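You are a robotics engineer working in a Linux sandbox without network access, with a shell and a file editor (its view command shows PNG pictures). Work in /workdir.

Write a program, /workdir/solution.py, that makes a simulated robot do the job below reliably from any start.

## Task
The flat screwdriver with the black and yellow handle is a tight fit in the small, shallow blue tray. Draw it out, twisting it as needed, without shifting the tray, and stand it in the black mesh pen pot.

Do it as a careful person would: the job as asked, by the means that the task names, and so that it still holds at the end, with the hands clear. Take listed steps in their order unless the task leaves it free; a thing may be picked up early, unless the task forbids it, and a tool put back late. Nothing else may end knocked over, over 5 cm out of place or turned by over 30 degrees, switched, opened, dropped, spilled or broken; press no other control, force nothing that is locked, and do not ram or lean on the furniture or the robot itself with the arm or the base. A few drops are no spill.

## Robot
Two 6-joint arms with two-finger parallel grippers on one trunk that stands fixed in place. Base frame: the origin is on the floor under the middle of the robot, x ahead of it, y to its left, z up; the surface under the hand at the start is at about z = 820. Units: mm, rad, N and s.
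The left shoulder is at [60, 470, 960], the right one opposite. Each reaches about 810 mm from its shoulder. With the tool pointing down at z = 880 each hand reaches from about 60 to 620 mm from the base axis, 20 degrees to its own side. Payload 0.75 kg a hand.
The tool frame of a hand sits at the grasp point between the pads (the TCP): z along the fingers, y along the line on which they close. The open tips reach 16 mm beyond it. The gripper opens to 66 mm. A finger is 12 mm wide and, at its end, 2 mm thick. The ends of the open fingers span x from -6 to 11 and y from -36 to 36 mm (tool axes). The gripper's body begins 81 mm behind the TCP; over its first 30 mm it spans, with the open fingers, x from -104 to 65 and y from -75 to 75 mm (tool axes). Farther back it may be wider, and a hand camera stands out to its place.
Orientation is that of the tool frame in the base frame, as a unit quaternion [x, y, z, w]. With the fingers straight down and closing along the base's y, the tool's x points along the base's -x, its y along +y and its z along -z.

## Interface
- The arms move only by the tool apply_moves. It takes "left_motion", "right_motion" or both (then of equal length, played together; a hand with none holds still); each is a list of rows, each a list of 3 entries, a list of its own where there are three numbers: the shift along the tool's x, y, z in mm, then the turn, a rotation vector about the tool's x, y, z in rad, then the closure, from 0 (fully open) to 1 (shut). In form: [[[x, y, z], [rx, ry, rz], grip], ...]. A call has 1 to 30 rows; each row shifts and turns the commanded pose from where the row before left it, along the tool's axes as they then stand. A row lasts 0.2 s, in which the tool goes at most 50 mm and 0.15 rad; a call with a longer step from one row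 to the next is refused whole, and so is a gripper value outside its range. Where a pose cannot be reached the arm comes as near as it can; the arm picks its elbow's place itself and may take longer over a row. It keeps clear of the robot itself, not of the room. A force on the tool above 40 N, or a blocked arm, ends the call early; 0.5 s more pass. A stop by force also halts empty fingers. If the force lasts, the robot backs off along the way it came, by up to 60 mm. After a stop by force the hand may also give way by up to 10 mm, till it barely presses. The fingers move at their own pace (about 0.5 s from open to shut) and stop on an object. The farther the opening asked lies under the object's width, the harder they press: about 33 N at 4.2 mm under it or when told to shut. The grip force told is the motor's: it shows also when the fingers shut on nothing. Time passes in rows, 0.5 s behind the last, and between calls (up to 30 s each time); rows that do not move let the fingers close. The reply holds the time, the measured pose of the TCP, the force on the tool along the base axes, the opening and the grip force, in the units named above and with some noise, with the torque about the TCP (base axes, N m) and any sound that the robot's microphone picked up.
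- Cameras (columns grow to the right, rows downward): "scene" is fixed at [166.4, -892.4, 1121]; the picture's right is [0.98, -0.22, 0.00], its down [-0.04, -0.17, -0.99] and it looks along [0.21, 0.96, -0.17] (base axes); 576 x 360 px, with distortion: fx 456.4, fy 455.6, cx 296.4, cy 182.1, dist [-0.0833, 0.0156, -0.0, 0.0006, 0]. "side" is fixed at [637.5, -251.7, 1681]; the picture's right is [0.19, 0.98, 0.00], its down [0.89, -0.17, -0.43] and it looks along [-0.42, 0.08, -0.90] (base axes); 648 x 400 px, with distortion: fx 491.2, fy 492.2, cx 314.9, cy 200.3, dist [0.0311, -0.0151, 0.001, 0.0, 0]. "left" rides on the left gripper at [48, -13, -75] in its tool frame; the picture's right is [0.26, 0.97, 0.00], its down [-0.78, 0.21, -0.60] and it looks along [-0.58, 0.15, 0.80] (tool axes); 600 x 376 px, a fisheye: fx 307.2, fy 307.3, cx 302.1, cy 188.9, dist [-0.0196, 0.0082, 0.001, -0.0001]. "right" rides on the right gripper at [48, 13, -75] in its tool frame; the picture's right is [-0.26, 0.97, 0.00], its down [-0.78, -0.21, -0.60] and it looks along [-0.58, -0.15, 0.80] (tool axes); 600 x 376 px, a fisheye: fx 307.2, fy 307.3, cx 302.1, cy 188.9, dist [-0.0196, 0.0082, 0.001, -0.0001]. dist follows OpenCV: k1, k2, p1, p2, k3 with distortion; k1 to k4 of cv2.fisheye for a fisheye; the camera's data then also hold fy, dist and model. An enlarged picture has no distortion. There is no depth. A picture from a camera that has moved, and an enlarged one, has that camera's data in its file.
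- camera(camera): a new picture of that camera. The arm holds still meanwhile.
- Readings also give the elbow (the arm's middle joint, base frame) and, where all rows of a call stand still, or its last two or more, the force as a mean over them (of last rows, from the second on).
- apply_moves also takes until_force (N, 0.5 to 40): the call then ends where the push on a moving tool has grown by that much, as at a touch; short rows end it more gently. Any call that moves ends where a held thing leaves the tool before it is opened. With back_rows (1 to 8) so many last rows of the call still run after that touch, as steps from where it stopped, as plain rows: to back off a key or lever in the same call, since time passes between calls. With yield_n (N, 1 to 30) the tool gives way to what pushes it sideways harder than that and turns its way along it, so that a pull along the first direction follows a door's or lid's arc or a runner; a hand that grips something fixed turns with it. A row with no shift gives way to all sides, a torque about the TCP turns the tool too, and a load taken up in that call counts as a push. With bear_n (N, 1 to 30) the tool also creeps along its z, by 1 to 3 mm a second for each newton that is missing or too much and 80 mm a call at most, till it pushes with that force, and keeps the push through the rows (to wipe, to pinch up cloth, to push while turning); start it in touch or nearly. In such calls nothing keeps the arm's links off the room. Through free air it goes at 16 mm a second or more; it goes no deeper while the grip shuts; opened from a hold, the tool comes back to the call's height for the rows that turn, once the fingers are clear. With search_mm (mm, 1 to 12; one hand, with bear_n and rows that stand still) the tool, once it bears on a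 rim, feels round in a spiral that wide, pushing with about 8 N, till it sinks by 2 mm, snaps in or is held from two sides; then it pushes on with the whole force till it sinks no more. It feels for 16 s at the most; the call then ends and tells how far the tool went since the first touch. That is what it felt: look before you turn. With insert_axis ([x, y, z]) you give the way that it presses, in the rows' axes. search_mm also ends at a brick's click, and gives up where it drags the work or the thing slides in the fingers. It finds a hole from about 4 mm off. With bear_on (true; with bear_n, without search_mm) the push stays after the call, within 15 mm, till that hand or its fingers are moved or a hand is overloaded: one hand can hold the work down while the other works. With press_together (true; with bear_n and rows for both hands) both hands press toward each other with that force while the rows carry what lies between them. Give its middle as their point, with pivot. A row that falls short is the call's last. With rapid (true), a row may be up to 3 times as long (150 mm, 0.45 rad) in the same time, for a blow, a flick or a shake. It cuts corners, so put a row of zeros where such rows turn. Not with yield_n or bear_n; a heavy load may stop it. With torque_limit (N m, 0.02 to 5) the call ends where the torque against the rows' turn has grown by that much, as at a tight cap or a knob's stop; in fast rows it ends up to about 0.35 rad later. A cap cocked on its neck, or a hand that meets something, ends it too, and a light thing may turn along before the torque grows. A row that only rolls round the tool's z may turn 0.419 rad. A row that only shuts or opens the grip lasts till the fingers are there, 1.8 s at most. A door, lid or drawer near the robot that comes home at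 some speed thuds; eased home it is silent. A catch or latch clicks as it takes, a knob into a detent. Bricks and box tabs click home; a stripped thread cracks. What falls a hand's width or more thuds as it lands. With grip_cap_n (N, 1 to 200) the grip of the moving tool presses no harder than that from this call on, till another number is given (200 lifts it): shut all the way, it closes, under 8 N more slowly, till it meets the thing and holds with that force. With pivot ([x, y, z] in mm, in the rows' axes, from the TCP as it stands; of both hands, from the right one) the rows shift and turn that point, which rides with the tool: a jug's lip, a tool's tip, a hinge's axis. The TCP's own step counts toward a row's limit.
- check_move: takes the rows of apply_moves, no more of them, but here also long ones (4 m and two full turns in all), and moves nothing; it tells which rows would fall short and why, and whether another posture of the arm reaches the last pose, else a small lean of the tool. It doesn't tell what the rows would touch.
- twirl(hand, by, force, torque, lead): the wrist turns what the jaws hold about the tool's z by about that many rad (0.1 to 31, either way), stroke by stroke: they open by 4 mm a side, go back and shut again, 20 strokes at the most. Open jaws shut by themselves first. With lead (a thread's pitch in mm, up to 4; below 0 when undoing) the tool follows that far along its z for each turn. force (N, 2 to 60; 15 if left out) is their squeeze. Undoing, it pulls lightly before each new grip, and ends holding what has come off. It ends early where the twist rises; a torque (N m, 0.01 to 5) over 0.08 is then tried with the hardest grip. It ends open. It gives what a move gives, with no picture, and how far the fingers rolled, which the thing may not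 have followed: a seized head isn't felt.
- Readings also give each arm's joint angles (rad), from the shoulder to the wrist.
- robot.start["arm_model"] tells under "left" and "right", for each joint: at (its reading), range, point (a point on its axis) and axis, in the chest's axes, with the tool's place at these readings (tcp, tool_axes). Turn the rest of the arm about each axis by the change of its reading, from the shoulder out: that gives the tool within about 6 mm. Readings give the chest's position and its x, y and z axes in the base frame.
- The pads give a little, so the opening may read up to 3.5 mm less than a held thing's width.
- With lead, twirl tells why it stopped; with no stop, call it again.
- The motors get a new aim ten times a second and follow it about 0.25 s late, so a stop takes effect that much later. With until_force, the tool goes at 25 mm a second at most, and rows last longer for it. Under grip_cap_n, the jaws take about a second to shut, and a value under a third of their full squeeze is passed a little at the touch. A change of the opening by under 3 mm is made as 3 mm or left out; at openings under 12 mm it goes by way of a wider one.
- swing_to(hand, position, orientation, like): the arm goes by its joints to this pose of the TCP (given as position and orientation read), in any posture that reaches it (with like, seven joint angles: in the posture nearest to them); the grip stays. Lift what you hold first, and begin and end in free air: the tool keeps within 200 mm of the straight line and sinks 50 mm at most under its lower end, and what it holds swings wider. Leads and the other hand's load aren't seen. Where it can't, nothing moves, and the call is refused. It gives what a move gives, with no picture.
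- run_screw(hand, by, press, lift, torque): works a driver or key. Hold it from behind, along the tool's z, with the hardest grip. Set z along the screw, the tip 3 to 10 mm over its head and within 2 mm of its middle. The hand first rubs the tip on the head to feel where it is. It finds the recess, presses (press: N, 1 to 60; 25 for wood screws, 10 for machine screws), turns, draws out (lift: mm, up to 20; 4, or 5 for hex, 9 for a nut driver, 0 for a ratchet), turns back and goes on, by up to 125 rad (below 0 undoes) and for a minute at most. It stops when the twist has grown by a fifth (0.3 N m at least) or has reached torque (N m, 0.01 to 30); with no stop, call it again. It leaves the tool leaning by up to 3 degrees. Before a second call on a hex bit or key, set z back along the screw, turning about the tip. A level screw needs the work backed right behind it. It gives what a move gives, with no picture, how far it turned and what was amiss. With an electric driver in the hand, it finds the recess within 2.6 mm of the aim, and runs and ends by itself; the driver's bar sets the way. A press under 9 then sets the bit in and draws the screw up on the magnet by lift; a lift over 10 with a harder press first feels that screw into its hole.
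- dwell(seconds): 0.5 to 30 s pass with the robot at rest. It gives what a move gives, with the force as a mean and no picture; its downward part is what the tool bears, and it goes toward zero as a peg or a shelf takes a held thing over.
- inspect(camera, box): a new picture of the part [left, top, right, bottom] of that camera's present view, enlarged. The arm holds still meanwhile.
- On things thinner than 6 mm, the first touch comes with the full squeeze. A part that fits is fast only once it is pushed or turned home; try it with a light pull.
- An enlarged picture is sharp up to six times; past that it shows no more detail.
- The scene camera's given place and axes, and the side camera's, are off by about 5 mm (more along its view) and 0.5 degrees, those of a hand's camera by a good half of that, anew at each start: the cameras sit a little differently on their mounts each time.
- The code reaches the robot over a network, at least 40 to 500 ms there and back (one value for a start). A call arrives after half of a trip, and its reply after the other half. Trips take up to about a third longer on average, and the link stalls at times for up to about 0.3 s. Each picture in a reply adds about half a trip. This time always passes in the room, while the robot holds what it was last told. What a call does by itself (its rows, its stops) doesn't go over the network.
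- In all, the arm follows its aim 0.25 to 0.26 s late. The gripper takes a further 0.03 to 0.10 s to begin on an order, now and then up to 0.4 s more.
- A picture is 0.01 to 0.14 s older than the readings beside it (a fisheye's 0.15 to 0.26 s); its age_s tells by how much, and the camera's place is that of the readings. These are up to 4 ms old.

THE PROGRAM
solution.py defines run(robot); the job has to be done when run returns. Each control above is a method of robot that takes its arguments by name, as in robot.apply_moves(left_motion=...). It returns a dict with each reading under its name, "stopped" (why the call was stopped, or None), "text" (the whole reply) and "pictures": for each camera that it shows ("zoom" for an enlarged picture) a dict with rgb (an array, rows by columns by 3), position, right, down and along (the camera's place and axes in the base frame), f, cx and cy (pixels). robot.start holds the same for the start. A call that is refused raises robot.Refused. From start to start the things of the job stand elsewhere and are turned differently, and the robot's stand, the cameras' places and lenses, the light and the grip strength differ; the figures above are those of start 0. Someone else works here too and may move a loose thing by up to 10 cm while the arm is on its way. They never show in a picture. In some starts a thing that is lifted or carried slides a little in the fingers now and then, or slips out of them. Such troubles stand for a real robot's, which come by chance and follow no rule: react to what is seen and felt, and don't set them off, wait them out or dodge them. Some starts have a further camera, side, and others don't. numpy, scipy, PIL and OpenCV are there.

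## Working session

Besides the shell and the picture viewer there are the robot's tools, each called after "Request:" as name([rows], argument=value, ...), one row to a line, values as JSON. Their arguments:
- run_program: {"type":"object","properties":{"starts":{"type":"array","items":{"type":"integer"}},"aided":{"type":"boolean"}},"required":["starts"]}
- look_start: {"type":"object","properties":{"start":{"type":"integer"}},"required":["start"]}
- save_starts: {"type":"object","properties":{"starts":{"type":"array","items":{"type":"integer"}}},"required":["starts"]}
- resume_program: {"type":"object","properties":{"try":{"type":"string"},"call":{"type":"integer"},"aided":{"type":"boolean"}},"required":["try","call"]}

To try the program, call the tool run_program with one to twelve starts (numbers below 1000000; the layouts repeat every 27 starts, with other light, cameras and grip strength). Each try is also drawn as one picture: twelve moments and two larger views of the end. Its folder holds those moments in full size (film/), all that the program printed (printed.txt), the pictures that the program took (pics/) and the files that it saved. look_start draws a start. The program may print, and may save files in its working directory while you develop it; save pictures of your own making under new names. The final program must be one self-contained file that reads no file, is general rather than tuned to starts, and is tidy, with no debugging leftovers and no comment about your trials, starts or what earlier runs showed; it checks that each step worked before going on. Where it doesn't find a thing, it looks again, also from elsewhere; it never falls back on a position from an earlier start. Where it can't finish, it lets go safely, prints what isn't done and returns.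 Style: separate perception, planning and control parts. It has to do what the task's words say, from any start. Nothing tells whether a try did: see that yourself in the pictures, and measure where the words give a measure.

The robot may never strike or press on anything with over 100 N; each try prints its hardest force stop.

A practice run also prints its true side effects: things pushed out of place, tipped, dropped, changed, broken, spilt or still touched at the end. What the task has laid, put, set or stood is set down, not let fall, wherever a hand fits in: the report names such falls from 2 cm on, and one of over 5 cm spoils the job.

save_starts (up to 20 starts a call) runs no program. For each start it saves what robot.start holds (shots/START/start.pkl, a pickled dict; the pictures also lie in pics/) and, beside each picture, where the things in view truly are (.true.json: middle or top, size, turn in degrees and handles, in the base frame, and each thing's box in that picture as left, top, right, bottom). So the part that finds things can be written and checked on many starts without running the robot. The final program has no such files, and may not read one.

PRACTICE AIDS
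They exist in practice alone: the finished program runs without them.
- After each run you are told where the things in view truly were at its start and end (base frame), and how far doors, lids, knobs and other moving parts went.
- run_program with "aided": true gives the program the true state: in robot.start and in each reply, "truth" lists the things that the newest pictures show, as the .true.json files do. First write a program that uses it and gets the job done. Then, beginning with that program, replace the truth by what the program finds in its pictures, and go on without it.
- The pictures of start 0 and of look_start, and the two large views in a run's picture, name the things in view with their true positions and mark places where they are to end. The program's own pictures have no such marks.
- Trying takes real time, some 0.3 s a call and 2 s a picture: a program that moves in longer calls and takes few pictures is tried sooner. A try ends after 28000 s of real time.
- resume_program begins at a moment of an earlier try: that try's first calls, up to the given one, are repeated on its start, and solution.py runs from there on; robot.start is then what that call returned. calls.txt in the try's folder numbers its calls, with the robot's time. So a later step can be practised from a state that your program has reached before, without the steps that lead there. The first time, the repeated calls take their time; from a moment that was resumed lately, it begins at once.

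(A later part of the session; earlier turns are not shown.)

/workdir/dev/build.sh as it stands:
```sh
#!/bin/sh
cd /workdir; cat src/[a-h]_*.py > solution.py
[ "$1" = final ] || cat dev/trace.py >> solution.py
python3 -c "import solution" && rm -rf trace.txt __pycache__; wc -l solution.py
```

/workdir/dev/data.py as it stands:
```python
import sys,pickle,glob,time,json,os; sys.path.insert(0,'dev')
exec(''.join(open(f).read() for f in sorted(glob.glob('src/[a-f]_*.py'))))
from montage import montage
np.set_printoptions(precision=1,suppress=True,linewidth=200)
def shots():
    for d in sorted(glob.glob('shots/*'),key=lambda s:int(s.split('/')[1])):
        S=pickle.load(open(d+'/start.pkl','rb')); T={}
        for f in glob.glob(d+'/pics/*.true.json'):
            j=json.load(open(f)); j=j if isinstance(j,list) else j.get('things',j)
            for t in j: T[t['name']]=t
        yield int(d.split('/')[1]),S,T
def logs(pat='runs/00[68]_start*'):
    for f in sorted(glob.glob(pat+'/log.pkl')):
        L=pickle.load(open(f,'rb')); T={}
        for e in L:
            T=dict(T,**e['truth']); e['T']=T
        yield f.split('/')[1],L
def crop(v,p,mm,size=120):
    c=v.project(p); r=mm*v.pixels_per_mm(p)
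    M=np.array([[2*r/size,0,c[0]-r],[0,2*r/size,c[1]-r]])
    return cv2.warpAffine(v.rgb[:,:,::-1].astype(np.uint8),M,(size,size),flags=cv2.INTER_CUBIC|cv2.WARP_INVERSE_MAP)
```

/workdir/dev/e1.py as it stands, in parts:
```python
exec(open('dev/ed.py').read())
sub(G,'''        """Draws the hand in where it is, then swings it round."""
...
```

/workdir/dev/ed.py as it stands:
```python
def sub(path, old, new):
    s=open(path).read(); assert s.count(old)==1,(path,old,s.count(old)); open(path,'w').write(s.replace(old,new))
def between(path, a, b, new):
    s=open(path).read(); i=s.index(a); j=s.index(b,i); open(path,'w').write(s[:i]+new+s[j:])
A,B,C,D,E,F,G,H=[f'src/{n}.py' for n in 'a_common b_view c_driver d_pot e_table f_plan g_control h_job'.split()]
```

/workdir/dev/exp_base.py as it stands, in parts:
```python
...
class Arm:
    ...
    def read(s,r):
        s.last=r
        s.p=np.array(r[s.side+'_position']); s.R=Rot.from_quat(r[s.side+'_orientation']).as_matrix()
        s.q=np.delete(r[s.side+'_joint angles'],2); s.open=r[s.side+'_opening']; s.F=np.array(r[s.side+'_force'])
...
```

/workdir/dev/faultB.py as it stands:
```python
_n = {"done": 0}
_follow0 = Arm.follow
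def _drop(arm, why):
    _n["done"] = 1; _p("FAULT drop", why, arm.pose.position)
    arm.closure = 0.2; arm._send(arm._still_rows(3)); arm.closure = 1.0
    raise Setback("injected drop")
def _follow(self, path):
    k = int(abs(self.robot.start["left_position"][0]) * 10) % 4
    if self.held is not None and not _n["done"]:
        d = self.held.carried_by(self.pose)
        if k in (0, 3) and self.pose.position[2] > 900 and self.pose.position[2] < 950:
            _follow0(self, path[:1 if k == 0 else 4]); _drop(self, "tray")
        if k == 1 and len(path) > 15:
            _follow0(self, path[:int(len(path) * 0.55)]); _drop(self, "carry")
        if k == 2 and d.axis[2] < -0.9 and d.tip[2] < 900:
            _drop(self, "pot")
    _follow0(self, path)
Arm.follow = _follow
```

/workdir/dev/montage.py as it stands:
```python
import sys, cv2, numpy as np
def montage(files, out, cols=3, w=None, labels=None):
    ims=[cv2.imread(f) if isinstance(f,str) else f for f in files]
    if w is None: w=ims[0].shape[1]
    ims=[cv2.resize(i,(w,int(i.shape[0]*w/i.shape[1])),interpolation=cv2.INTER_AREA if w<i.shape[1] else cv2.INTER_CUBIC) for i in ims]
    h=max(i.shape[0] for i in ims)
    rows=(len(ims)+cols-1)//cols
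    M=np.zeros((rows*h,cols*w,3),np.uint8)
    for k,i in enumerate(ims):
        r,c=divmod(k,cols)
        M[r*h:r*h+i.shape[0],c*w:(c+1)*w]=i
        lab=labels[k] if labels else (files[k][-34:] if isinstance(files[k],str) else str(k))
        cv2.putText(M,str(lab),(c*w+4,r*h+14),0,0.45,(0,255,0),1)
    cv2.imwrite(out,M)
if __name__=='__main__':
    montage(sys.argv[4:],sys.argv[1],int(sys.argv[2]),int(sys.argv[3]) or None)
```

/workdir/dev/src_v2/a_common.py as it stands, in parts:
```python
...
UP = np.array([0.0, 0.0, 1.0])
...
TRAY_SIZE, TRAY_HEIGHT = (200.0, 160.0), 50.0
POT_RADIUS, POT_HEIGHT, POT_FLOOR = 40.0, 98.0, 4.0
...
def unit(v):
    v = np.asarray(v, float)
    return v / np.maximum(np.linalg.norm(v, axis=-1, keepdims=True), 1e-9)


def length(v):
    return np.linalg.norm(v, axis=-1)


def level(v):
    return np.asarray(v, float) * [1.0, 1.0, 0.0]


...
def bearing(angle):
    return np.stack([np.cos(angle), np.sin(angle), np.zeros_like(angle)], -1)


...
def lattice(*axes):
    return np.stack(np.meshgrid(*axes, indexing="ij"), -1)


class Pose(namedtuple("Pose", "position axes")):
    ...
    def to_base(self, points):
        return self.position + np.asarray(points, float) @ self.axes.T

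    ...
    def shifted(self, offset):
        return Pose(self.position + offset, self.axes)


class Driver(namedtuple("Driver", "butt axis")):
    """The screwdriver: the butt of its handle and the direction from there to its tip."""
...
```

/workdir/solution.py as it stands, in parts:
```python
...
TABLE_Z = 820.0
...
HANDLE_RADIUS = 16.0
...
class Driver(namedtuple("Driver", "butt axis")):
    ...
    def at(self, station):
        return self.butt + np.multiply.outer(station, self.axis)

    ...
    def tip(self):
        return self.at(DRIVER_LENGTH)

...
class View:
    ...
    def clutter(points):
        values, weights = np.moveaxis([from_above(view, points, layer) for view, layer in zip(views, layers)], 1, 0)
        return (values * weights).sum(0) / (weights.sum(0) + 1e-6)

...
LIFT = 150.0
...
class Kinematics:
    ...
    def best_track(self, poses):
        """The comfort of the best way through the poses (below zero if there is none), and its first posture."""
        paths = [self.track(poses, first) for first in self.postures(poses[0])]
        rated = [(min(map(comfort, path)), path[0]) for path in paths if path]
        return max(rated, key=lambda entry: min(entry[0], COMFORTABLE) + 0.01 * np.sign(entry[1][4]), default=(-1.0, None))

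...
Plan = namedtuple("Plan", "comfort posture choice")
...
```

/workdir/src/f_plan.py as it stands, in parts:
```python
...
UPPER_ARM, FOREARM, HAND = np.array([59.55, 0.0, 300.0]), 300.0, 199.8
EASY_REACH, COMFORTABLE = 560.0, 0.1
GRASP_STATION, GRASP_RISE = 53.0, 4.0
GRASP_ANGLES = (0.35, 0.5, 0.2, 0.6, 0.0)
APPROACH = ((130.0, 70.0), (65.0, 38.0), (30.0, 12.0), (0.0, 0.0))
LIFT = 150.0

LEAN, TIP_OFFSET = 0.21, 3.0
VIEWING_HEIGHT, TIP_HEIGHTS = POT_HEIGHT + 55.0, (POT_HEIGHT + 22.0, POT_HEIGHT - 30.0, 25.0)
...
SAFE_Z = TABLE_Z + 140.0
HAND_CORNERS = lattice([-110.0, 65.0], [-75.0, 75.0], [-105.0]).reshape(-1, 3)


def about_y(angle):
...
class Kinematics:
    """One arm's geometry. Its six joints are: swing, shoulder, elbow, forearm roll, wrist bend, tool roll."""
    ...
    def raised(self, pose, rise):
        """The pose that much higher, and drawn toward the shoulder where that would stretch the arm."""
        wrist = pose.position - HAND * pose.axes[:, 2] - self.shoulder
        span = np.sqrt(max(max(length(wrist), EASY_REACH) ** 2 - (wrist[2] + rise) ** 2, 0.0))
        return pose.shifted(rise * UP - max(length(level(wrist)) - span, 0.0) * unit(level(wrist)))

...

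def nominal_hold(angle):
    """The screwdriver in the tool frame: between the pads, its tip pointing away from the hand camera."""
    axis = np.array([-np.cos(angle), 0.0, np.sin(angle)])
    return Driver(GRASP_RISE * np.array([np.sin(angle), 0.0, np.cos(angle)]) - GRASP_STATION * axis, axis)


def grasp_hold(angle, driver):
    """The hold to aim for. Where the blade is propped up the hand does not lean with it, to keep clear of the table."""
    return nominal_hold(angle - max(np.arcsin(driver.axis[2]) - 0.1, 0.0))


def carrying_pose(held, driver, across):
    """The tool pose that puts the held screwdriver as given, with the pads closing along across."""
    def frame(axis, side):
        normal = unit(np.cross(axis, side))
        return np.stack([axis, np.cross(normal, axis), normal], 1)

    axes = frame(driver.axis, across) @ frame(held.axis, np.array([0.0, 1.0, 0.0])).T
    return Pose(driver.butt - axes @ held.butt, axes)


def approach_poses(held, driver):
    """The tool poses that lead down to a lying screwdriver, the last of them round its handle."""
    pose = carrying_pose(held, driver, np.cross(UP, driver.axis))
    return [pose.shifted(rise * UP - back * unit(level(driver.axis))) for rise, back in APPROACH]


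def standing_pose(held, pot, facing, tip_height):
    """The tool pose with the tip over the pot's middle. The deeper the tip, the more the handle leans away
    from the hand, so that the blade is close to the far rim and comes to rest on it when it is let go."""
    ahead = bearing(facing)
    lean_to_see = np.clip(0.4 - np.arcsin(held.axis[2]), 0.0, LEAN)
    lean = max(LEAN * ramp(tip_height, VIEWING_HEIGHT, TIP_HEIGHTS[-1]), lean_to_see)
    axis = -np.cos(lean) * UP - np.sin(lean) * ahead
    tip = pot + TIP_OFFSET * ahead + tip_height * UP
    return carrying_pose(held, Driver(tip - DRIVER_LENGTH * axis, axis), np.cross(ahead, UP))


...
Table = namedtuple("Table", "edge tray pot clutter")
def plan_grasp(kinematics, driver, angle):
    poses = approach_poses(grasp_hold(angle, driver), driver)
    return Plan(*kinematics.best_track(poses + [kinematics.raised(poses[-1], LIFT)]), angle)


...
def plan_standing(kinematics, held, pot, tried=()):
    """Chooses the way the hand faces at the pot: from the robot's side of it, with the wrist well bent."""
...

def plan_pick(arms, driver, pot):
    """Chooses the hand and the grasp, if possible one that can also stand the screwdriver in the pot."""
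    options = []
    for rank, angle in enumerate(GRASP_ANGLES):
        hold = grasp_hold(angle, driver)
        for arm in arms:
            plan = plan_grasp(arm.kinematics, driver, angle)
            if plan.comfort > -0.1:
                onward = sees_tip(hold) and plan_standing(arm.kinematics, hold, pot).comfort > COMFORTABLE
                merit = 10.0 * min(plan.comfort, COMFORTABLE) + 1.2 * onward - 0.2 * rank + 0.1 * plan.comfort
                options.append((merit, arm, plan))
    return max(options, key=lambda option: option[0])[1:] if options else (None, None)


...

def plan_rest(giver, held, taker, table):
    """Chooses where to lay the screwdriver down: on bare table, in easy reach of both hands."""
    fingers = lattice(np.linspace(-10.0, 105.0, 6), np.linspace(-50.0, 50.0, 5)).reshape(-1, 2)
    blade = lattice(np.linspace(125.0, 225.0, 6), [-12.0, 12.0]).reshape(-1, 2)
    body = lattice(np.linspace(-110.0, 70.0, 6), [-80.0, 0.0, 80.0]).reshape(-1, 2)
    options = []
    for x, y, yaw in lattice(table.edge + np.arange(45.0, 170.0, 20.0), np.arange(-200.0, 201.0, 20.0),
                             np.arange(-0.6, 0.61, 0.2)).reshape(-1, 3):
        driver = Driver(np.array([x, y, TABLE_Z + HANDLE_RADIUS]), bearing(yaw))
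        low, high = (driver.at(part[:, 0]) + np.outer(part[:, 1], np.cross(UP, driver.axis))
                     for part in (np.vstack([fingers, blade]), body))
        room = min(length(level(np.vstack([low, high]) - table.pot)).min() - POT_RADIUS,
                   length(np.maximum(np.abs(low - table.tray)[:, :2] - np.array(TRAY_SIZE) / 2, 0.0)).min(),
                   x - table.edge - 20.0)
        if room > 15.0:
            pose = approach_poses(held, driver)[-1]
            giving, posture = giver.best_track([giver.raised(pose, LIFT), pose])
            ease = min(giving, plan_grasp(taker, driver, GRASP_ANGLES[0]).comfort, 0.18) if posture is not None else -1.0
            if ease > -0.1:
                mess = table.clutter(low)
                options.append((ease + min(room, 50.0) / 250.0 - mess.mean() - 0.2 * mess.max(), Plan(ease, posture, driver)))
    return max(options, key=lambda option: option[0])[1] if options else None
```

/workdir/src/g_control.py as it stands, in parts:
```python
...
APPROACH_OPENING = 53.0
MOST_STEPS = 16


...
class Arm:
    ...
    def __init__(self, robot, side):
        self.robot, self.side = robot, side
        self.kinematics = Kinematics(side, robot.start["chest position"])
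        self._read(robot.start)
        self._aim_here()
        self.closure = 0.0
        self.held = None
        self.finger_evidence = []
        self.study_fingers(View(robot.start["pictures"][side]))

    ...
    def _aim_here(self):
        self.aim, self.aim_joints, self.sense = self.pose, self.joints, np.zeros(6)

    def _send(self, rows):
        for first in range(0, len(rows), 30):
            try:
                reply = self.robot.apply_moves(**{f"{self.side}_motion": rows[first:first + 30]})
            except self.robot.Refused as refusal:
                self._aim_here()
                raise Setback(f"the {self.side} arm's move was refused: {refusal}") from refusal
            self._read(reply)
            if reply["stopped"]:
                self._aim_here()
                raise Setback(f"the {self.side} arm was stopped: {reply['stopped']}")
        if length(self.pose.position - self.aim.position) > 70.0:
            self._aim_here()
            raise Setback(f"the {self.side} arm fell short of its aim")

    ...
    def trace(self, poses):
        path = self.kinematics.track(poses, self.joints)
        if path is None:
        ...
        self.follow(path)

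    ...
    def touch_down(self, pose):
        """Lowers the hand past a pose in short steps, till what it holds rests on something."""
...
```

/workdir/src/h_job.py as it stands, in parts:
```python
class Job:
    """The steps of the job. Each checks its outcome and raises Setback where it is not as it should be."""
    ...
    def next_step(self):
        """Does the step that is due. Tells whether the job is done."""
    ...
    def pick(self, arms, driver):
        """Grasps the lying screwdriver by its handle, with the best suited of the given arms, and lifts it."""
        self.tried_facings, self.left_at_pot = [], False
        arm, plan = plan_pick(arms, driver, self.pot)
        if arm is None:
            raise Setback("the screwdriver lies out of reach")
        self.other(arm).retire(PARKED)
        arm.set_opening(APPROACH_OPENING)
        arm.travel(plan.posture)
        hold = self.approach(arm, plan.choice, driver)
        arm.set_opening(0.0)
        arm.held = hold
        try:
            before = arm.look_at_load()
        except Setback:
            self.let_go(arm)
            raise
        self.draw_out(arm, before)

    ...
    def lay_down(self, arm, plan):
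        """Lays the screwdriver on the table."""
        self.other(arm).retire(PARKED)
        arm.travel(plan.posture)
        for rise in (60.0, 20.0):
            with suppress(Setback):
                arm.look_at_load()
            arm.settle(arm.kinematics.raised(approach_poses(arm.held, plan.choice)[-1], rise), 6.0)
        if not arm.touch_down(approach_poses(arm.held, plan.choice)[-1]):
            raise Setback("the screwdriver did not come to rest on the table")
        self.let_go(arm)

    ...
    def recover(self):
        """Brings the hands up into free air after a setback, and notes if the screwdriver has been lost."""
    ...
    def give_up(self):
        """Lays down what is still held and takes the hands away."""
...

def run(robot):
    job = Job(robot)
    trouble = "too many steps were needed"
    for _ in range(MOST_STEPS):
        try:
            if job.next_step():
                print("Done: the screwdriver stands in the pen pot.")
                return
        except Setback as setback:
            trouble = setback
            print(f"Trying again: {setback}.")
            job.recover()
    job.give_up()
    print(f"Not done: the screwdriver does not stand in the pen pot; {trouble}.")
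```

```bash
cd /workdir && awk '/FAULT/{f=1} f' runs/017_start10/trace.txt | grep -E "==|!!|fit |fit_pot|held|find_pot|touch" | cut -c1-150 | head -90; echo; for s in 15 25; do awk '/FAULT/{f=1} f' runs/017_start$s/trace.txt | grep -E "find_driver \(" | head -3; done
```

```text
!! stand injected drop
!! deliver injected drop
== recover []
== confirm []
== survey []
== follow_hint ['']
  find_pot [450.1 -35.3 820. ]
== pick ['', '']
  fit (array([ 498.3, -225.7,  851.1]), array([123.4,  14.1])) 0.85
  fit (array([ 496.6, -220.9,  844.9]), array([124.7,  18.8])) 0.88
  fit (array([ 495.5, -222.6,  846.5]), array([125.1,  18.7])) 0.89
  fit (array([ 495.4, -223.6,  847.5]), array([124.7,  18.3])) 0.84
  fit (array([ 495.5, -225. ,  848.7]), array([124.6,  16.8])) 0.88
  fit (array([ 498.2, -224.6,  849.3]), array([125.8,  16.3])) 0.88
  held s 53.3 [ 0.6 -0.5  3.5] [1.  9.8] open 27.6
== draw_out ['right', '']
  fit (array([ 497.3, -220.3,  882.2]), array([126.2,  16.4])) 0.84
  held s 53.1 [ 0.5 -0.7  3.1] [ 0.6 10.1] open 27.6
  fit (array([ 491.6, -221.7, 1008.4]), array([123.9,  -1.7])) 0.38
  fit (array([ 490.9, -223.2, 1012.9]), array([125. ,   3.2])) 0.25
  fit (array([ 491.6, -220.9, 1002. ]), array([123.4,  -8.3])) 0.74
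  held s 49.5 [-0.7 -0.  -1. ] [-1.8 34.5] open 28.8
== deliver ['right']
== stand ['right', (np.float64(0.26), np.float64(0.5390910347392566))]
== scan_for_pot ['right', '']
  fit (array([ 465.2,  -59.9, 1137.7]), array([-67. , -87.9])) 0.73
  held s 51.6 [-1.   0.4 -1.5] [ 0.  34.3] open 28.8
  fit_pot [455.7 -43.8 820. ] 0.77
== enter_pot ['right', '']
  fit (array([ 465.9,  -39.4, 1101.6]), array([-132. ,  -86.4])) 0.73
  held s 51.0 [-1.   1.  -1.6] [ 0.8 34.3] open 28.8
  fit_pot [454.8 -44.4 820. ] 0.79
  fit (array([ 479. ,  -33.5, 1051.3]), array([-136.4,  -82.5])) 0.74
  held s 50.9 [-0.7  2.6 -1.2] [ 2.6 34.7] open 28.8
  fit_pot [454.9 -42.7 820. ] 0.67
  fit (array([ 478.4,  -31.3, 1051.4]), array([-138.2,  -82.7])) 0.72
  held s 51.8 [-0.9  4.  -1.7] [ 4.  35.4] open 28.8
  fit_pot [453.9 -42.9 820. ] 0.63
  fit (array([ 485.9,  -26. , 1003.1]), array([-133.9,  -77.3])) 0.63
  fit (array([ 487.6,  -29.3, 1005. ]), array([-116.2,  -75.2])) 0.52
  fit (array([ 484.2,  -23.5, 1002.1]), array([-151.8,  -75.9])) 0.66
  fit (array([ 498.3,  -18.9, 1002.2]), array([  2. , -82.3])) 0.92
  held s 48.0 [11.8  5.7  7.3] [ 7.5 54.4] open 28.5
  fit_pot [518.    6.9 820. ] 0.06
!! enter_pot the pen pot is not under the tip
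!! stand the pen pot is not under the tip
!! deliver the pen pot is not under the tip
== recover []
== deliver ['right']
== survey_table []
  find_pot [445.5 -36.2 820. ]
== lay_down ['right', (np.float64(0.08), Driver(butt=array([301.,  60., 836.]), axis=array([0.8, 0.6, 0. ])))]
  fit (array([327.1,  86.8, 989.8]), array([41.4, -3.6])) 0.88
  held s 56.3 [12.1 12.2  3.8] [14.1 56. ] open 27.3
  fit (array([344. ,  87.2, 896.4]), array([35.5, -3. ])) 0.87
  held s 55.9 [14.4 12.7  3.6] [15.6 58.4] open 27.3
  touch True [ 1.3 -0.4 -4.1]
== let_go ['right']
== pick ['', '']
  fit (array([354. ,  81.4, 834. ]), array([19.1, -3.8])) 0.89
  fit (array([351.2,  81. , 836.5]), array([19.3, -4.4])) 0.88
  fit (array([350.3,  79.6, 838. ]), array([19., -5.])) 0.88
  fit (array([352.7,  78.8, 836.7]), array([19.4, -4.5])) 0.87
  fit (array([352.7,  78.3, 836.6]), array([19.8, -4.2])) 0.83
  fit (array([352.4,  79. , 837.5]), array([19.4, -4.4])) 0.83
  held s 55.3 [2.7 0.7 4.8] [ 0.1 29. ] open 27.9
== draw_out ['right', '']
  fit (array([351.4,  80. , 866.6]), array([19.7, -9.6])) 0.78
  held s 54.2 [4.9 0.6 7.1] [ 0.4 34.4] open 28.5
  fit (array([335.4,  49.5, 982.9]), array([19.6, -9.9])) 0.76
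  held s 53.8 [5.  0.3 7.4] [ 0.2 34.4] open 28.5
== deliver ['right']
== stand ['right', (np.float64(0.3), np.float64(0.4439283152917383))]
== scan_for_pot ['right', '']
  fit (array([ 458.1,  -63.6, 1145.2]), array([ 46. , -88.2])) 0.81
  held s 54.6 [ 4.5 -0.5  6.4] [-0.1 35.1] open 28.5
  fit_pot [454.9 -43.9 820. ] 0.79
== enter_pot ['right', '']
  fit (array([ 465.4,  -40.1, 1102.2]), array([-146.7,  -86.6])) 0.81
  held s 54.2 [ 4.7 -0.6  6.7] [-0.2 35.1] open 28.5
  fit_pot [454.8 -44.  820. ] 0.78
  fit (array([ 481.4,  -33.8, 1052.1]), array([-157.2,  -82.2])) 0.79
  held s 54.2 [ 4.9 -0.3  7. ] [ 0.2 35.1] open 28.5
  fit_pot [454.6 -42.8 820. ] 0.78
  fit (array([ 488.8,  -27.2, 1006. ]), array([-154.8,  -77.9])) 0.81
  held s 54.3 [ 4.8 -0.3  6.9] [ 0.2 35. ] open 28.5
  fit_pot [453.9 -42.  820. ] 0.68
  touch True [ 1.5  0.7 -0.2]
== confirm []

  find_driver (array([ 442.4, -192.2,  880.3]), array([-21. ,  -5.1])) 0.0
  find_driver (array([449. , -95.8, 871.5]), array([ 15.6, -10. ])) 0.0
  find_driver (array([ 442.4, -192.2,  880.3]), array([-21. ,  -5.1])) 0.0
  find_driver (array([ 586.9, -129.1,  858.7]), array([102.4,  -0.5])) 0.73
  find_driver (array([ 586.6, -129.2,  858.5]), array([102.1,  -0.4])) 0.75
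  find_driver (array([ 586. , -129.5,  859.5]), array([102.1,  -0.7])) 0.76
```

```bash
cd /workdir && cat > dev/e2.py <<'EOF'
exec(open('dev/ed.py').read())
sub(F,'''GRASP_ANGLES = (0.35, 0.5, 0.2, 0.6, 0.0)
''','''GRASP_ANGLES = (0.35, 0.5, 0.2, 0.6, 0.0, np.pi + 0.35, np.pi + 0.2, np.pi)
''')
sub(F,'''HAND_CORNERS = lattice([-110.0, 65.0], [-75.0, 75.0], [-105.0]).reshape(-1, 3)
''','''HAND_CORNERS = lattice([-110.0, 65.0], [-75.0, 75.0], [-105.0]).reshape(-1, 3)
WRIST_CORNERS = lattice([-45.0, 45.0], [-45.0, 45.0], [-HAND]).reshape(-1, 3)
''')
between(F,'def nominal_hold(angle):','def carrying_pose(','''def nominal_hold(angle):
    """The screwdriver in the tool frame, between the pads. At angle 0 its tip points away from the hand camera."""
    axis = np.array([-np.cos(angle), 0.0, np.sin(angle)])
    beyond = np.sign(np.cos(angle)) * np.array([np.sin(angle), 0.0, np.cos(angle)])
    return Driver(GRASP_RISE * beyond - GRASP_STATION * axis, axis)


def grasp_hold(angle, driver):
    """The hold to aim for. Where the far end is propped up, the hand does not lean with it but stays upright."""
    slope = np.sign(np.cos(angle)) * np.arcsin(driver.axis[2])
    return nominal_hold(angle - max(slope - 0.1, 0.0))


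''')
between(F,'def approach_poses(held, driver):','def standing_pose(','''def lying_pose(held, driver):
    """The tool pose, from above, round the handle of a lying screwdriver."""
    return carrying_pose(held, driver, np.sign(held.axis[0]) * np.cross(driver.axis, UP))


def approach_poses(held, driver):
    """The tool poses that lead down to a lying screwdriver, the last of them round its handle."""
    pose = lying_pose(held, driver)
    return [pose.shifted(rise * UP + back * unit(level(pose.axes[:, 0]))) for rise, back in APPROACH]


''')
between(F,'def plan_pick(arms, driver, pot):','def plan_rest(','''def reaches_past(poses, tray):
    """Whether the hand goes out beyond the tray's side, where things may stand that are taller than it is lifted."""
    offsets = np.vstack([pose.to_base(np.vstack([HAND_CORNERS, WRIST_CORNERS])) for pose in poses]) - tray
    return np.any((offsets[:, 0] > -40.0) & (np.sign(tray[1]) * offsets[:, 1] > TRAY_SIZE[1] / 2 + 70.0))


def plan_pick(arms, driver, pot, tray):
    """Chooses the hand and the grasp, if possible one that can also stand the screwdriver in the pot."""
    options = []
    for (rank, angle), arm in itertools.product(enumerate(GRASP_ANGLES), arms):
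        hold, plan = grasp_hold(angle, driver), plan_grasp(arm.kinematics, driver, angle)
        if plan.comfort > -0.1:
            onward = sees_tip(hold) and plan_standing(arm.kinematics, hold, pot).comfort > COMFORTABLE
            merit = 10.0 * min(plan.comfort, COMFORTABLE) + 1.2 * onward - 0.2 * rank + 0.1 * plan.comfort
            if not reaches_past(approach_poses(hold, driver), tray):
                options.append((merit, arm, plan))
    return max(options, key=lambda option: option[0])[1:] if options else (None, None)


def sees_tip(held):
    """Whether the hand camera shows the tip, and the pot under it, with the screwdriver held so."""
    return held.axis[0] < 0.0 and 0.17 < held.axis[2] < 0.72 and 25.0 < -held.butt @ held.axis < 72.0


''')
sub(F,'''        room = min(length(level(np.vstack([low, high]) - table.pot)).min() - POT_RADIUS,
''','''        pose = lying_pose(held, driver)
        room = min(length(level(np.vstack([low, high, pose.to_base(HAND_CORNERS)]) - table.pot)).min() - POT_RADIUS,
''')
sub(F,'''            pose = approach_poses(held, driver)[-1]
''','')
sub(H,'plan_pick(arms, driver, self.pot)','plan_pick(arms, driver, self.pot, self.tray)')
sub(H,'arm.kinematics.raised(approach_poses(arm.held, plan.choice)[-1], rise)','arm.kinematics.raised(lying_pose(arm.held, plan.choice), rise)')
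sub(H,'arm.touch_down(approach_poses(arm.held, plan.choice)[-1])','arm.touch_down(lying_pose(arm.held, plan.choice))')
sub(G,'MOST_STEPS = 16\n','MOST_STEPS, MOST_REPEATS, MOST_STOPS = 16, 4, 3\n')
sub(G,'''        self.held = None
        self.finger_evidence''','''        self.held = None
        self.stops = 0
        self.finger_evidence''')
sub(G,'''            if reply["stopped"]:
                self._aim_here()
''','''            if reply["stopped"]:
                self.stops += 1
                self._aim_here()
''')
s=open(H).read(); i=s.index('def run(robot):')
open(H,'w').write(s[:i]+'''def run(robot):
    job = Job(robot)
    troubles = []
    for _ in range(MOST_STEPS):
        try:
            if job.next_step():
                print("Done: the screwdriver stands in the pen pot.")
                return
        except Setback as setback:
            print(f"Setback: {setback}.")
            troubles.append(str(setback))
            job.recover()
            if troubles.count(troubles[-1]) >= MOST_REPEATS or sum(arm.stops for arm in job.arms) >= MOST_STOPS:
                break
    job.give_up()
    print("Not done: the screwdriver does not stand in the pen pot.")
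''')
EOF
python3 dev/e2.py && cat > dev/t9.py <<'EOF'
exec(open('dev/data.py').read())
from types import SimpleNamespace as NS
arms=[NS(side=s,kinematics=Kinematics(s,[0,0,960.])) for s in ('right','left')]
def drv(mid,yaw,sl):
    a=np.cos(sl)*bearing(np.radians(yaw))+np.sin(sl)*UP; return Driver(np.array(mid,float)-50*a,a)
# normal starts with tray estimate errors
for tx in (450,500,550):
  for ty in (-220,-170):
    out=[]
    for dx,dy,dyaw in ((0,0,0),(-25,25,0),(-25,25,8),(25,25,-8),(-40,35,10)):
        arm,plan=plan_pick(arms,drv([tx-52,ty-30,882],35+dyaw,-0.05),np.array([400,0,820.]),np.array([tx+dx,ty+dy,820.]))
        out.append(None if arm is None else (arm.side[0],round(plan.choice,2)))
    print(tx,ty,out)
for name,mid,yaw,sl,tray in (('1',[508,-255,848],118,.3,[450,-225]),('10',[496,-222,848],124,.3,[500,-220]),('15',[470,-150,852],165,.37,[500,-170]),('25',[590,-130,845],115,.2,[450,-170])):
    d=drv(mid,yaw,sl); tray=np.array(tray+[820.]); pot=np.array([400,0,820.])
    arm,plan=plan_pick(arms,d,pot,tray); print(name, arm and (arm.side,plan))
    if arm:
        h=grasp_hold(plan.choice,d); t=time.time()
        for tk in arms:
            r=plan_rest(arm.kinematics,h,tk.kinematics,Table(200.,tray,pot,lambda p:np.zeros(len(p)))); print('  rest',tk.side,r,round(time.time()-t,1))
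print('map: yaw across, place down')
for mid in ([330,-100,836],[300,60,836],[450,-220,848],[420,-250,848],[500,-250,848],[480,-100,836],[450,50,836],[550,-170,848],[400,200,836]):
    row=[]
    for yaw in range(-180,180,20):
        arm,plan=plan_pick(arms,drv(mid,yaw,0.),np.array([400,0,820.]),np.array([450,-220,820.]))
        row.append(' . ' if arm is None else arm.side[0]+('-' if plan.choice>2 else '+')+' ')
    print(mid,''.join(row))
EOF
python3 dev/t9.py
```

```text
450 -220 [('r', 0.35), ('r', 0.35), ('r', 0.35), ('r', 0.35), None]
450 -170 [('r', 0.35), ('r', 0.35), ('r', 0.35), ('r', 0.35), None]
500 -220 [('r', 0.35), ('r', 0.35), ('r', 0.35), ('r', 0.35), None]
500 -170 [('r', 0.35), ('r', 0.35), ('r', 0.35), ('r', 0.35), None]
550 -220 [('r', 0.35), ('r', 0.35), ('r', 0.35), ('r', 0.35), None]
550 -170 [('r', 0.35), ('r', 0.35), ('r', 0.35), ('r', 0.35), None]
1 None
10 ('right', Plan(comfort=np.float64(0.15501851050946813), posture=array([ 0.7,  0.5,  1.1, -0. ,  1.6,  1.7]), choice=3.491592653589793))
  rest right Plan(comfort=0.18, posture=array([ 0.9,  0.4,  1.3,  0.2,  1.8, -2.7]), choice=Driver(butt=array([ 245., -160.,  836.]), axis=array([0.9, 0.4, 0. ]))) 0.3
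  rest left None 0.5
15 ('right', Plan(comfort=np.float64(0.139551960777049), posture=array([0.8, 0.4, 1.2, 0. , 1.5, 1. ]), choice=3.491592653589793))
  rest right Plan(comfort=0.18, posture=array([ 0.6,  0. ,  1.8,  0.3,  1.4, -2. ]), choice=Driver(butt=array([ 245., -200.,  836.]), axis=array([ 0.8, -0.6,  0. ]))) 0.2
  rest left None 0.4
25 None
map: yaw across, place down
[330, -100, 836] r+ r+ r+ l+ l+ l+ r+ r+ r+ r+ r+ r+ r+ r+ r+ r+ r+ r+ 
[300, 60, 836] l+ l+ l+ l+ l+ l+ l+ l+ l+ l+ l+ l+ r+ r+ r+ r+ r+ l+ 
[450, -220, 848] r+ r- r- r+ r+ r+ r+ r+ r+ r+ r+ r+ r- r+ r+ r- r+ r+ 
[420, -250, 848] r+ r+ r+ r+ r+ r+ r+ r+ r+ r+ r+ r+ r- r- r+ r- r- r+ 
[500, -250, 848] r- r-  .  .  . r+ r+ r+ r+ r+ r+  .  . r- r- r- r- r- 
[480, -100, 836] r- r- r- r- r- r- r- r+ r+ r+ r+ r+ r+ r+ r+ r+ r- r- 
[450, 50, 836] l- l- r- l+ l+ l+ l+ l+ l+ l+ l+ r+ r+ r+ r+ l- l- l- 
[550, -170, 848] r- r- r- r- r- r-  . r+ r+ r+ r+ r+ r+ r+ r+  . r- r- 
[400, 200, 836] l+ l+ l+ l+ l+ l+ l+ l+ l+ l+ l+ l+ l+ l+ l+ l+ l- l+ 
```

```bash
cd /workdir && cat > dev/e3.py <<'EOF'
exec(open('dev/ed.py').read())
between(F,'def reaches_past(poses, tray):','def sees_tip(','''def overreach(poses, tray):
    """How far the hand goes out past the tray's outer side, where things may stand that are taller than it is lifted."""
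    offsets = np.vstack([pose.to_base(np.vstack([HAND_CORNERS, WRIST_CORNERS])) for pose in poses]) - tray
    beside = np.sign(tray[1]) * offsets[:, 1] - TRAY_SIZE[1] / 2 - TRAY_MARGIN
    return max(np.minimum(offsets[:, 0] + TRAY_SIZE[0] / 2 - TRAY_MARGIN, beside).max(), 0.0)


def plan_pick(arms, driver, pot, tray):
    """Chooses the hand and the grasp, if possible one that can also stand the screwdriver in the pot."""
    options = []
    for (rank, angle), arm in itertools.product(enumerate(GRASP_ANGLES), arms):
        hold, plan = grasp_hold(angle, driver), plan_grasp(arm.kinematics, driver, angle)
        risk = overreach(approach_poses(hold, driver), tray) / MOST_OVERREACH
        if plan.comfort > -0.1 and risk < 1.0:
            onward = sees_tip(hold) and plan_standing(arm.kinematics, hold, pot).comfort > COMFORTABLE
            ease = 10.0 * min(plan.comfort, COMFORTABLE) + 0.1 * plan.comfort
            options.append((ease + 1.2 * onward - 0.2 * rank - 5.0 * risk, arm, plan))
    return max(options, key=lambda option: option[0])[1:] if options else (None, None)


''')
sub(F,'LIFT = 150.0\n','LIFT = 150.0\nTRAY_MARGIN, MOST_OVERREACH = 70.0, 30.0\n')
EOF
python3 dev/e3.py && python3 dev/t9.py; for f in runs/01[0-7]_start*/trace.txt; do grep -m1 find_tray $f; done | awk '{gsub(/[\[\]]/," "); x=$2; y=$3; tx=int((x+25)/50)*50; ty=(y<-195)?-220:-170; printf "%d,%d ", x-tx, y-ty}'
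```

```text
450 -220 [('r', 0.35), ('r', 0.35), ('r', 0.35), ('r', 0.35), ('r', 0.5)]
450 -170 [('r', 0.35), ('r', 0.35), ('r', 0.35), ('r', 0.35), ('r', 0.5)]
500 -220 [('r', 0.35), ('r', 0.35), ('r', 0.35), ('r', 0.35), ('r', 0.5)]
500 -170 [('r', 0.35), ('r', 0.35), ('r', 0.35), ('r', 0.35), ('r', 0.5)]
550 -220 [('r', 0.35), ('r', 0.35), ('r', 0.35), ('r', 0.35), ('r', 0.5)]
550 -170 [('r', 0.35), ('r', 0.35), ('r', 0.35), ('r', 0.35), ('r', 0.5)]
1 ('right', Plan(comfort=np.float64(0.1707415872505198), posture=array([ 0.6,  0.5,  1.1, -0. ,  1.5,  1.7]), choice=3.491592653589793))
  rest right None 0.4
  rest left None 0.7
10 ('right', Plan(comfort=np.float64(0.15501851050946813), posture=array([ 0.7,  0.5,  1.1, -0. ,  1.6,  1.7]), choice=3.491592653589793))
  rest right Plan(comfort=0.18, posture=array([ 0.9,  0.4,  1.3,  0.2,  1.8, -2.7]), choice=Driver(butt=array([ 245., -160.,  836.]), axis=array([0.9, 0.4, 0. ]))) 0.4
  rest left None 0.7
15 ('right', Plan(comfort=np.float64(0.139551960777049), posture=array([0.8, 0.4, 1.2, 0. , 1.5, 1. ]), choice=3.491592653589793))
  rest right Plan(comfort=0.18, posture=array([ 0.6,  0. ,  1.8,  0.3,  1.4, -2. ]), choice=Driver(butt=array([ 245., -200.,  836.]), axis=array([ 0.8, -0.6,  0. ]))) 0.4
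  rest left None 0.6
25 None
map: yaw across, place down
[330, -100, 836] r+ r+ r+ l+ l+ l+ r+ r+ r+ r+ r+ r+ r+ r+ r+ r+ r+ r+ 
[300, 60, 836] l+ l+ l+ l+ l+ l+ l+ l+ l+ l+ l+ l+ r+ r+ r+ r+ r+ l+ 
[450, -220, 848] r+ r- r- r+ r+ r+ r+ r+ r+ r+ r+ r+ r+ r+ r+ r- r+ r+ 
[420, -250, 848] r+ r+ r+ r+ r+ r+ r+ r+ r+ r+ r+ r+ r+ r- r+ r+ r- r+ 
[500, -250, 848] r- r- r- r+ r+ r+ r+ r+ r+ r+ r+ r+ r- r- r- r- r- r- 
[480, -100, 836] r- r- r- r- r- r- r- r+ r+ r+ r+ r+ r+ r+ r+ r+ r- r- 
[450, 50, 836] l- l- r- l+ l+ l+ l+ l+ l+ l+ l+ r+ r+ r+ r+ l- l- l- 
[550, -170, 848] r- r- r- r- r- r-  . r+ r+ r+ r+ r+ r+ r+ r+  . r- r- 
[400, 200, 836] l+ l+ l+ l+ l+ l+ l+ l+ l+ l+ l+ l+ l+ l+ l+ l+ l- l+ 
6,4 2,12 -10,4 -10,-2 7,-2 -10,66 -16,15 -8,2 0,8 2,74 -2,-12 -8,-10 2,10 14,4 0,-4 -12,-4 -14,-6 -12,46 -4,0 6,-16 -10,4 -15,14 -10,-4 2,4 22,-6 -14,4 -10,46 -4,8 -6,-4 -6,-2 2,14 18,-6 -16,44 10,20 -4,0 -8,0 2,-23 2,20 -11,2 14,22 6,4 0,8 -8,-10 2,10 14,4 2,5 10,4 0,8 -8,-10 2,10 -10,-4 2,2 22,-6 6,-16 6,4 -10,4 0,8 -2,-12 -8,-10 2,2 
```

```bash
cd /workdir && cat > dev/t10.py <<'EOF'
exec(open('dev/data.py').read())
import re
truth={}
for n,S,T in shots():
    if 'parts tray' in T: truth[n%27]=T['parts tray'].get('middle')
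print({k:v[:2] for k,v in sorted(truth.items())})
out=[]
for f in sorted(glob.glob('runs/01[0-7]_start*/trace.txt')):
    n=int(re.search(r'start(\d+)',f).group(1)); m=re.search(r'find_tray \[(.*?)\]',open(f).read())
    if m and n%27 in truth: out.append((n,np.round(np.array(m.group(1).split(),float)[:2]-truth[n%27][:2])))
print(sorted(out,key=lambda e:-np.abs(e[1]).max())[:8])
EOF
python3 dev/t10.py; sed -n '/^def plan_rest/,$p' src/f_plan.py
```

```text
def plan_rest(giver, held, taker, table):
    """Chooses where to lay the screwdriver down: on bare table, in easy reach of both hands."""
    fingers = lattice(np.linspace(-10.0, 105.0, 6), np.linspace(-50.0, 50.0, 5)).reshape(-1, 2)
    blade = lattice(np.linspace(125.0, 225.0, 6), [-12.0, 12.0]).reshape(-1, 2)
    body = lattice(np.linspace(-110.0, 70.0, 6), [-80.0, 0.0, 80.0]).reshape(-1, 2)
    options = []
    for x, y, yaw in lattice(table.edge + np.arange(45.0, 170.0, 20.0), np.arange(-200.0, 201.0, 20.0),
                             np.arange(-0.6, 0.61, 0.2)).reshape(-1, 3):
        driver = Driver(np.array([x, y, TABLE_Z + HANDLE_RADIUS]), bearing(yaw))
        low, high = (driver.at(part[:, 0]) + np.outer(part[:, 1], np.cross(UP, driver.axis))
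                     for part in (np.vstack([fingers, blade]), body))
        pose = lying_pose(held, driver)
        room = min(length(level(np.vstack([low, high, pose.to_base(HAND_CORNERS)]) - table.pot)).min() - POT_RADIUS,
                   length(np.maximum(np.abs(low - table.tray)[:, :2] - np.array(TRAY_SIZE) / 2, 0.0)).min(),
                   x - table.edge - 20.0)
        if room > 15.0:
            giving, posture = giver.best_track([giver.raised(pose, LIFT), pose])
            ease = min(giving, plan_grasp(taker, driver, GRASP_ANGLES[0]).comfort, 0.18) if posture is not None else -1.0
            if ease > -0.1:
                mess = table.clutter(low)
                options.append((ease + min(room, 50.0) / 250.0 - mess.mean() - 0.2 * mess.max(), Plan(ease, posture, driver)))
    return max(options, key=lambda option: option[0])[1] if options else None

Traceback (most recent call last):
  File "/workdir/dev/t10.py", line 6, in <module>
    print({k:v[:2] for k,v in sorted(truth.items())})
             ~^^^^
TypeError: 'NoneType' object is not subscriptable
```

```bash
cd /workdir && python3 - <<'EOF'
exec(open('dev/data.py').read())
n,S,T=next(shots()); print(T['parts tray'])
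EOF
```

```text
{'name': 'parts tray', 'centre': [450.0, -220.0, 845.0], 'size': [200.0, 160.0, 50.0], 'yaw': 0.0, 'tilt': 0, 'foot_top_z': [820.0, 870.0], 'handles': [[356.0, -220.0, 864.0], [544.0, -220.0, 864.0]], 'box': [-13, 14, 134, 145]}
```

```bash
cd /workdir && sed -i "s/.get('middle')/['centre']/" dev/t10.py && python3 dev/t10.py
```

```text
{0: [450.0, -220.0], 1: [450.0, -220.0], 2: [550.0, -120.0], 4: [500.0, -220.0], 5: [500.0, -120.0], 6: [500.0, -220.0], 7: [500.0, -170.0], 9: [550.0, -220.0], 10: [500.0, -220.0], 11: [550.0, -120.0], 12: [450.0, -220.0], 13: [450.0, -220.0], 14: [450.0, -170.0], 15: [500.0, -170.0], 16: [450.0, -170.0], 17: [550.0, -170.0], 19: [550.0, -220.0], 20: [550.0, -170.0], 21: [500.0, -220.0], 22: [500.0, -220.0], 23: [450.0, -170.0], 24: [450.0, -220.0], 25: [450.0, -170.0], 26: [450.0, -170.0]}
[(66, array([ 2., 27.])), (11, array([ 2., 24.])), (26, array([22., -6.])), (71, array([14., 22.])), (26, array([22., -6.])), (39, array([10., 20.])), (67, array([ 2., 20.])), (44, array([18., -6.]))]
```

```bash
cd /workdir && cat > dev/e4.py <<'EOF'
exec(open('dev/ed.py').read())
s=open(F).read(); i=s.index('def plan_rest(')
open(F,'w').write(s[:i]+'''def plan_rest(giver, held, taker, table):
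    """Chooses where to lay the screwdriver down: on bare table, in easy reach of both hands, best pointing ahead."""
    fingers = lattice(np.linspace(-10.0, 105.0, 6), np.linspace(-50.0, 50.0, 5)).reshape(-1, 2)
    blade = lattice(np.linspace(125.0, 225.0, 6), [-12.0, 12.0]).reshape(-1, 2)
    body = lattice(np.linspace(-110.0, 70.0, 6), [-80.0, 0.0, 80.0]).reshape(-1, 2)
    options = []
    for x, y, yaw in lattice(table.edge + np.arange(45.0, 170.0, 20.0), np.arange(-200.0, 201.0, 20.0),
                             np.arange(-1.4, 1.41, 0.2)).reshape(-1, 3):
        driver = Driver(np.array([x, y, TABLE_Z + HANDLE_RADIUS]), bearing(yaw))
        low, high = (driver.at(part[:, 0]) + np.outer(part[:, 1], np.cross(UP, driver.axis))
                     for part in (np.vstack([fingers, blade]), body))
        pose = lying_pose(held, driver)
        room = min(length(level(np.vstack([low, high, pose.to_base(HAND_CORNERS)]) - table.pot)).min() - POT_RADIUS,
                   length(np.maximum(np.abs(low - table.tray)[:, :2] - np.array(TRAY_SIZE) / 2, 0.0)).min(),
                   x - table.edge - 20.0)
        if room < 15.0 or abs(driver.tip[1]) > 330.0:
            continue
        giving, posture = giver.best_track([giver.raised(pose, LIFT), pose])
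        ease = min(giving, plan_grasp(taker, driver, GRASP_ANGLES[0]).comfort, 0.18) if giving > -0.1 else giving
        if ease > -0.1:
            mess = table.clutter(low)
            merit = ease + min(room, 50.0) / 250.0 - mess.mean() - 0.2 * mess.max() - 0.5 * (abs(yaw) > 0.7)
            options.append((merit, Plan(ease, posture, driver)))
    return max(options, key=lambda option: option[0])[1] if options else None


''')
EOF
python3 dev/e4.py && python3 dev/t9.py | sed -n 7,16p && dev/build.sh && cat dev/faultB.py >> solution.py && python3 -c "import solution" && rm -rf trace.txt __pycache__
```

```text
1 ('right', Plan(comfort=np.float64(0.1707415872505198), posture=array([ 0.6,  0.5,  1.1, -0. ,  1.5,  1.7]), choice=3.491592653589793))
  rest right Plan(comfort=0.18, posture=array([ 1. ,  0.3,  1.4, -0.1,  1.7,  2.8]), choice=Driver(butt=array([ 265., -200.,  836.]), axis=array([0.2, 1. , 0. ]))) 0.7
  rest left Plan(comfort=0.18, posture=array([ 1. ,  0.2,  1.6,  0.3,  1.1, -0.8]), choice=Driver(butt=array([245.,   0., 836.]), axis=array([ 0.2, -1. ,  0. ]))) 1.4
10 ('right', Plan(comfort=np.float64(0.15501851050946813), posture=array([ 0.7,  0.5,  1.1, -0. ,  1.6,  1.7]), choice=3.491592653589793))
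  rest right Plan(comfort=0.18, posture=array([ 0.9,  0.4,  1.3,  0.2,  1.8, -2.7]), choice=Driver(butt=array([ 245., -160.,  836.]), axis=array([0.9, 0.4, 0. ]))) 0.8
  rest left Plan(comfort=0.18, posture=array([ 1. ,  0.2,  1.6,  0.3,  1.1, -0.8]), choice=Driver(butt=array([245.,   0., 836.]), axis=array([ 0.2, -1. ,  0. ]))) 1.6
15 ('right', Plan(comfort=np.float64(0.139551960777049), posture=array([0.8, 0.4, 1.2, 0. , 1.5, 1. ]), choice=3.491592653589793))
  rest right Plan(comfort=0.18, posture=array([ 0.6,  0. ,  1.8,  0.3,  1.4, -2. ]), choice=Driver(butt=array([ 245., -200.,  836.]), axis=array([ 0.8, -0.6,  0. ]))) 0.8
  rest left Plan(comfort=0.18, posture=array([ 1. ,  0.2,  1.6,  0.3,  1.1, -0.8]), choice=Driver(butt=array([245.,   0., 836.]), axis=array([ 0.2, -1. ,  0. ]))) 1.6
25 None
1265 solution.py
```

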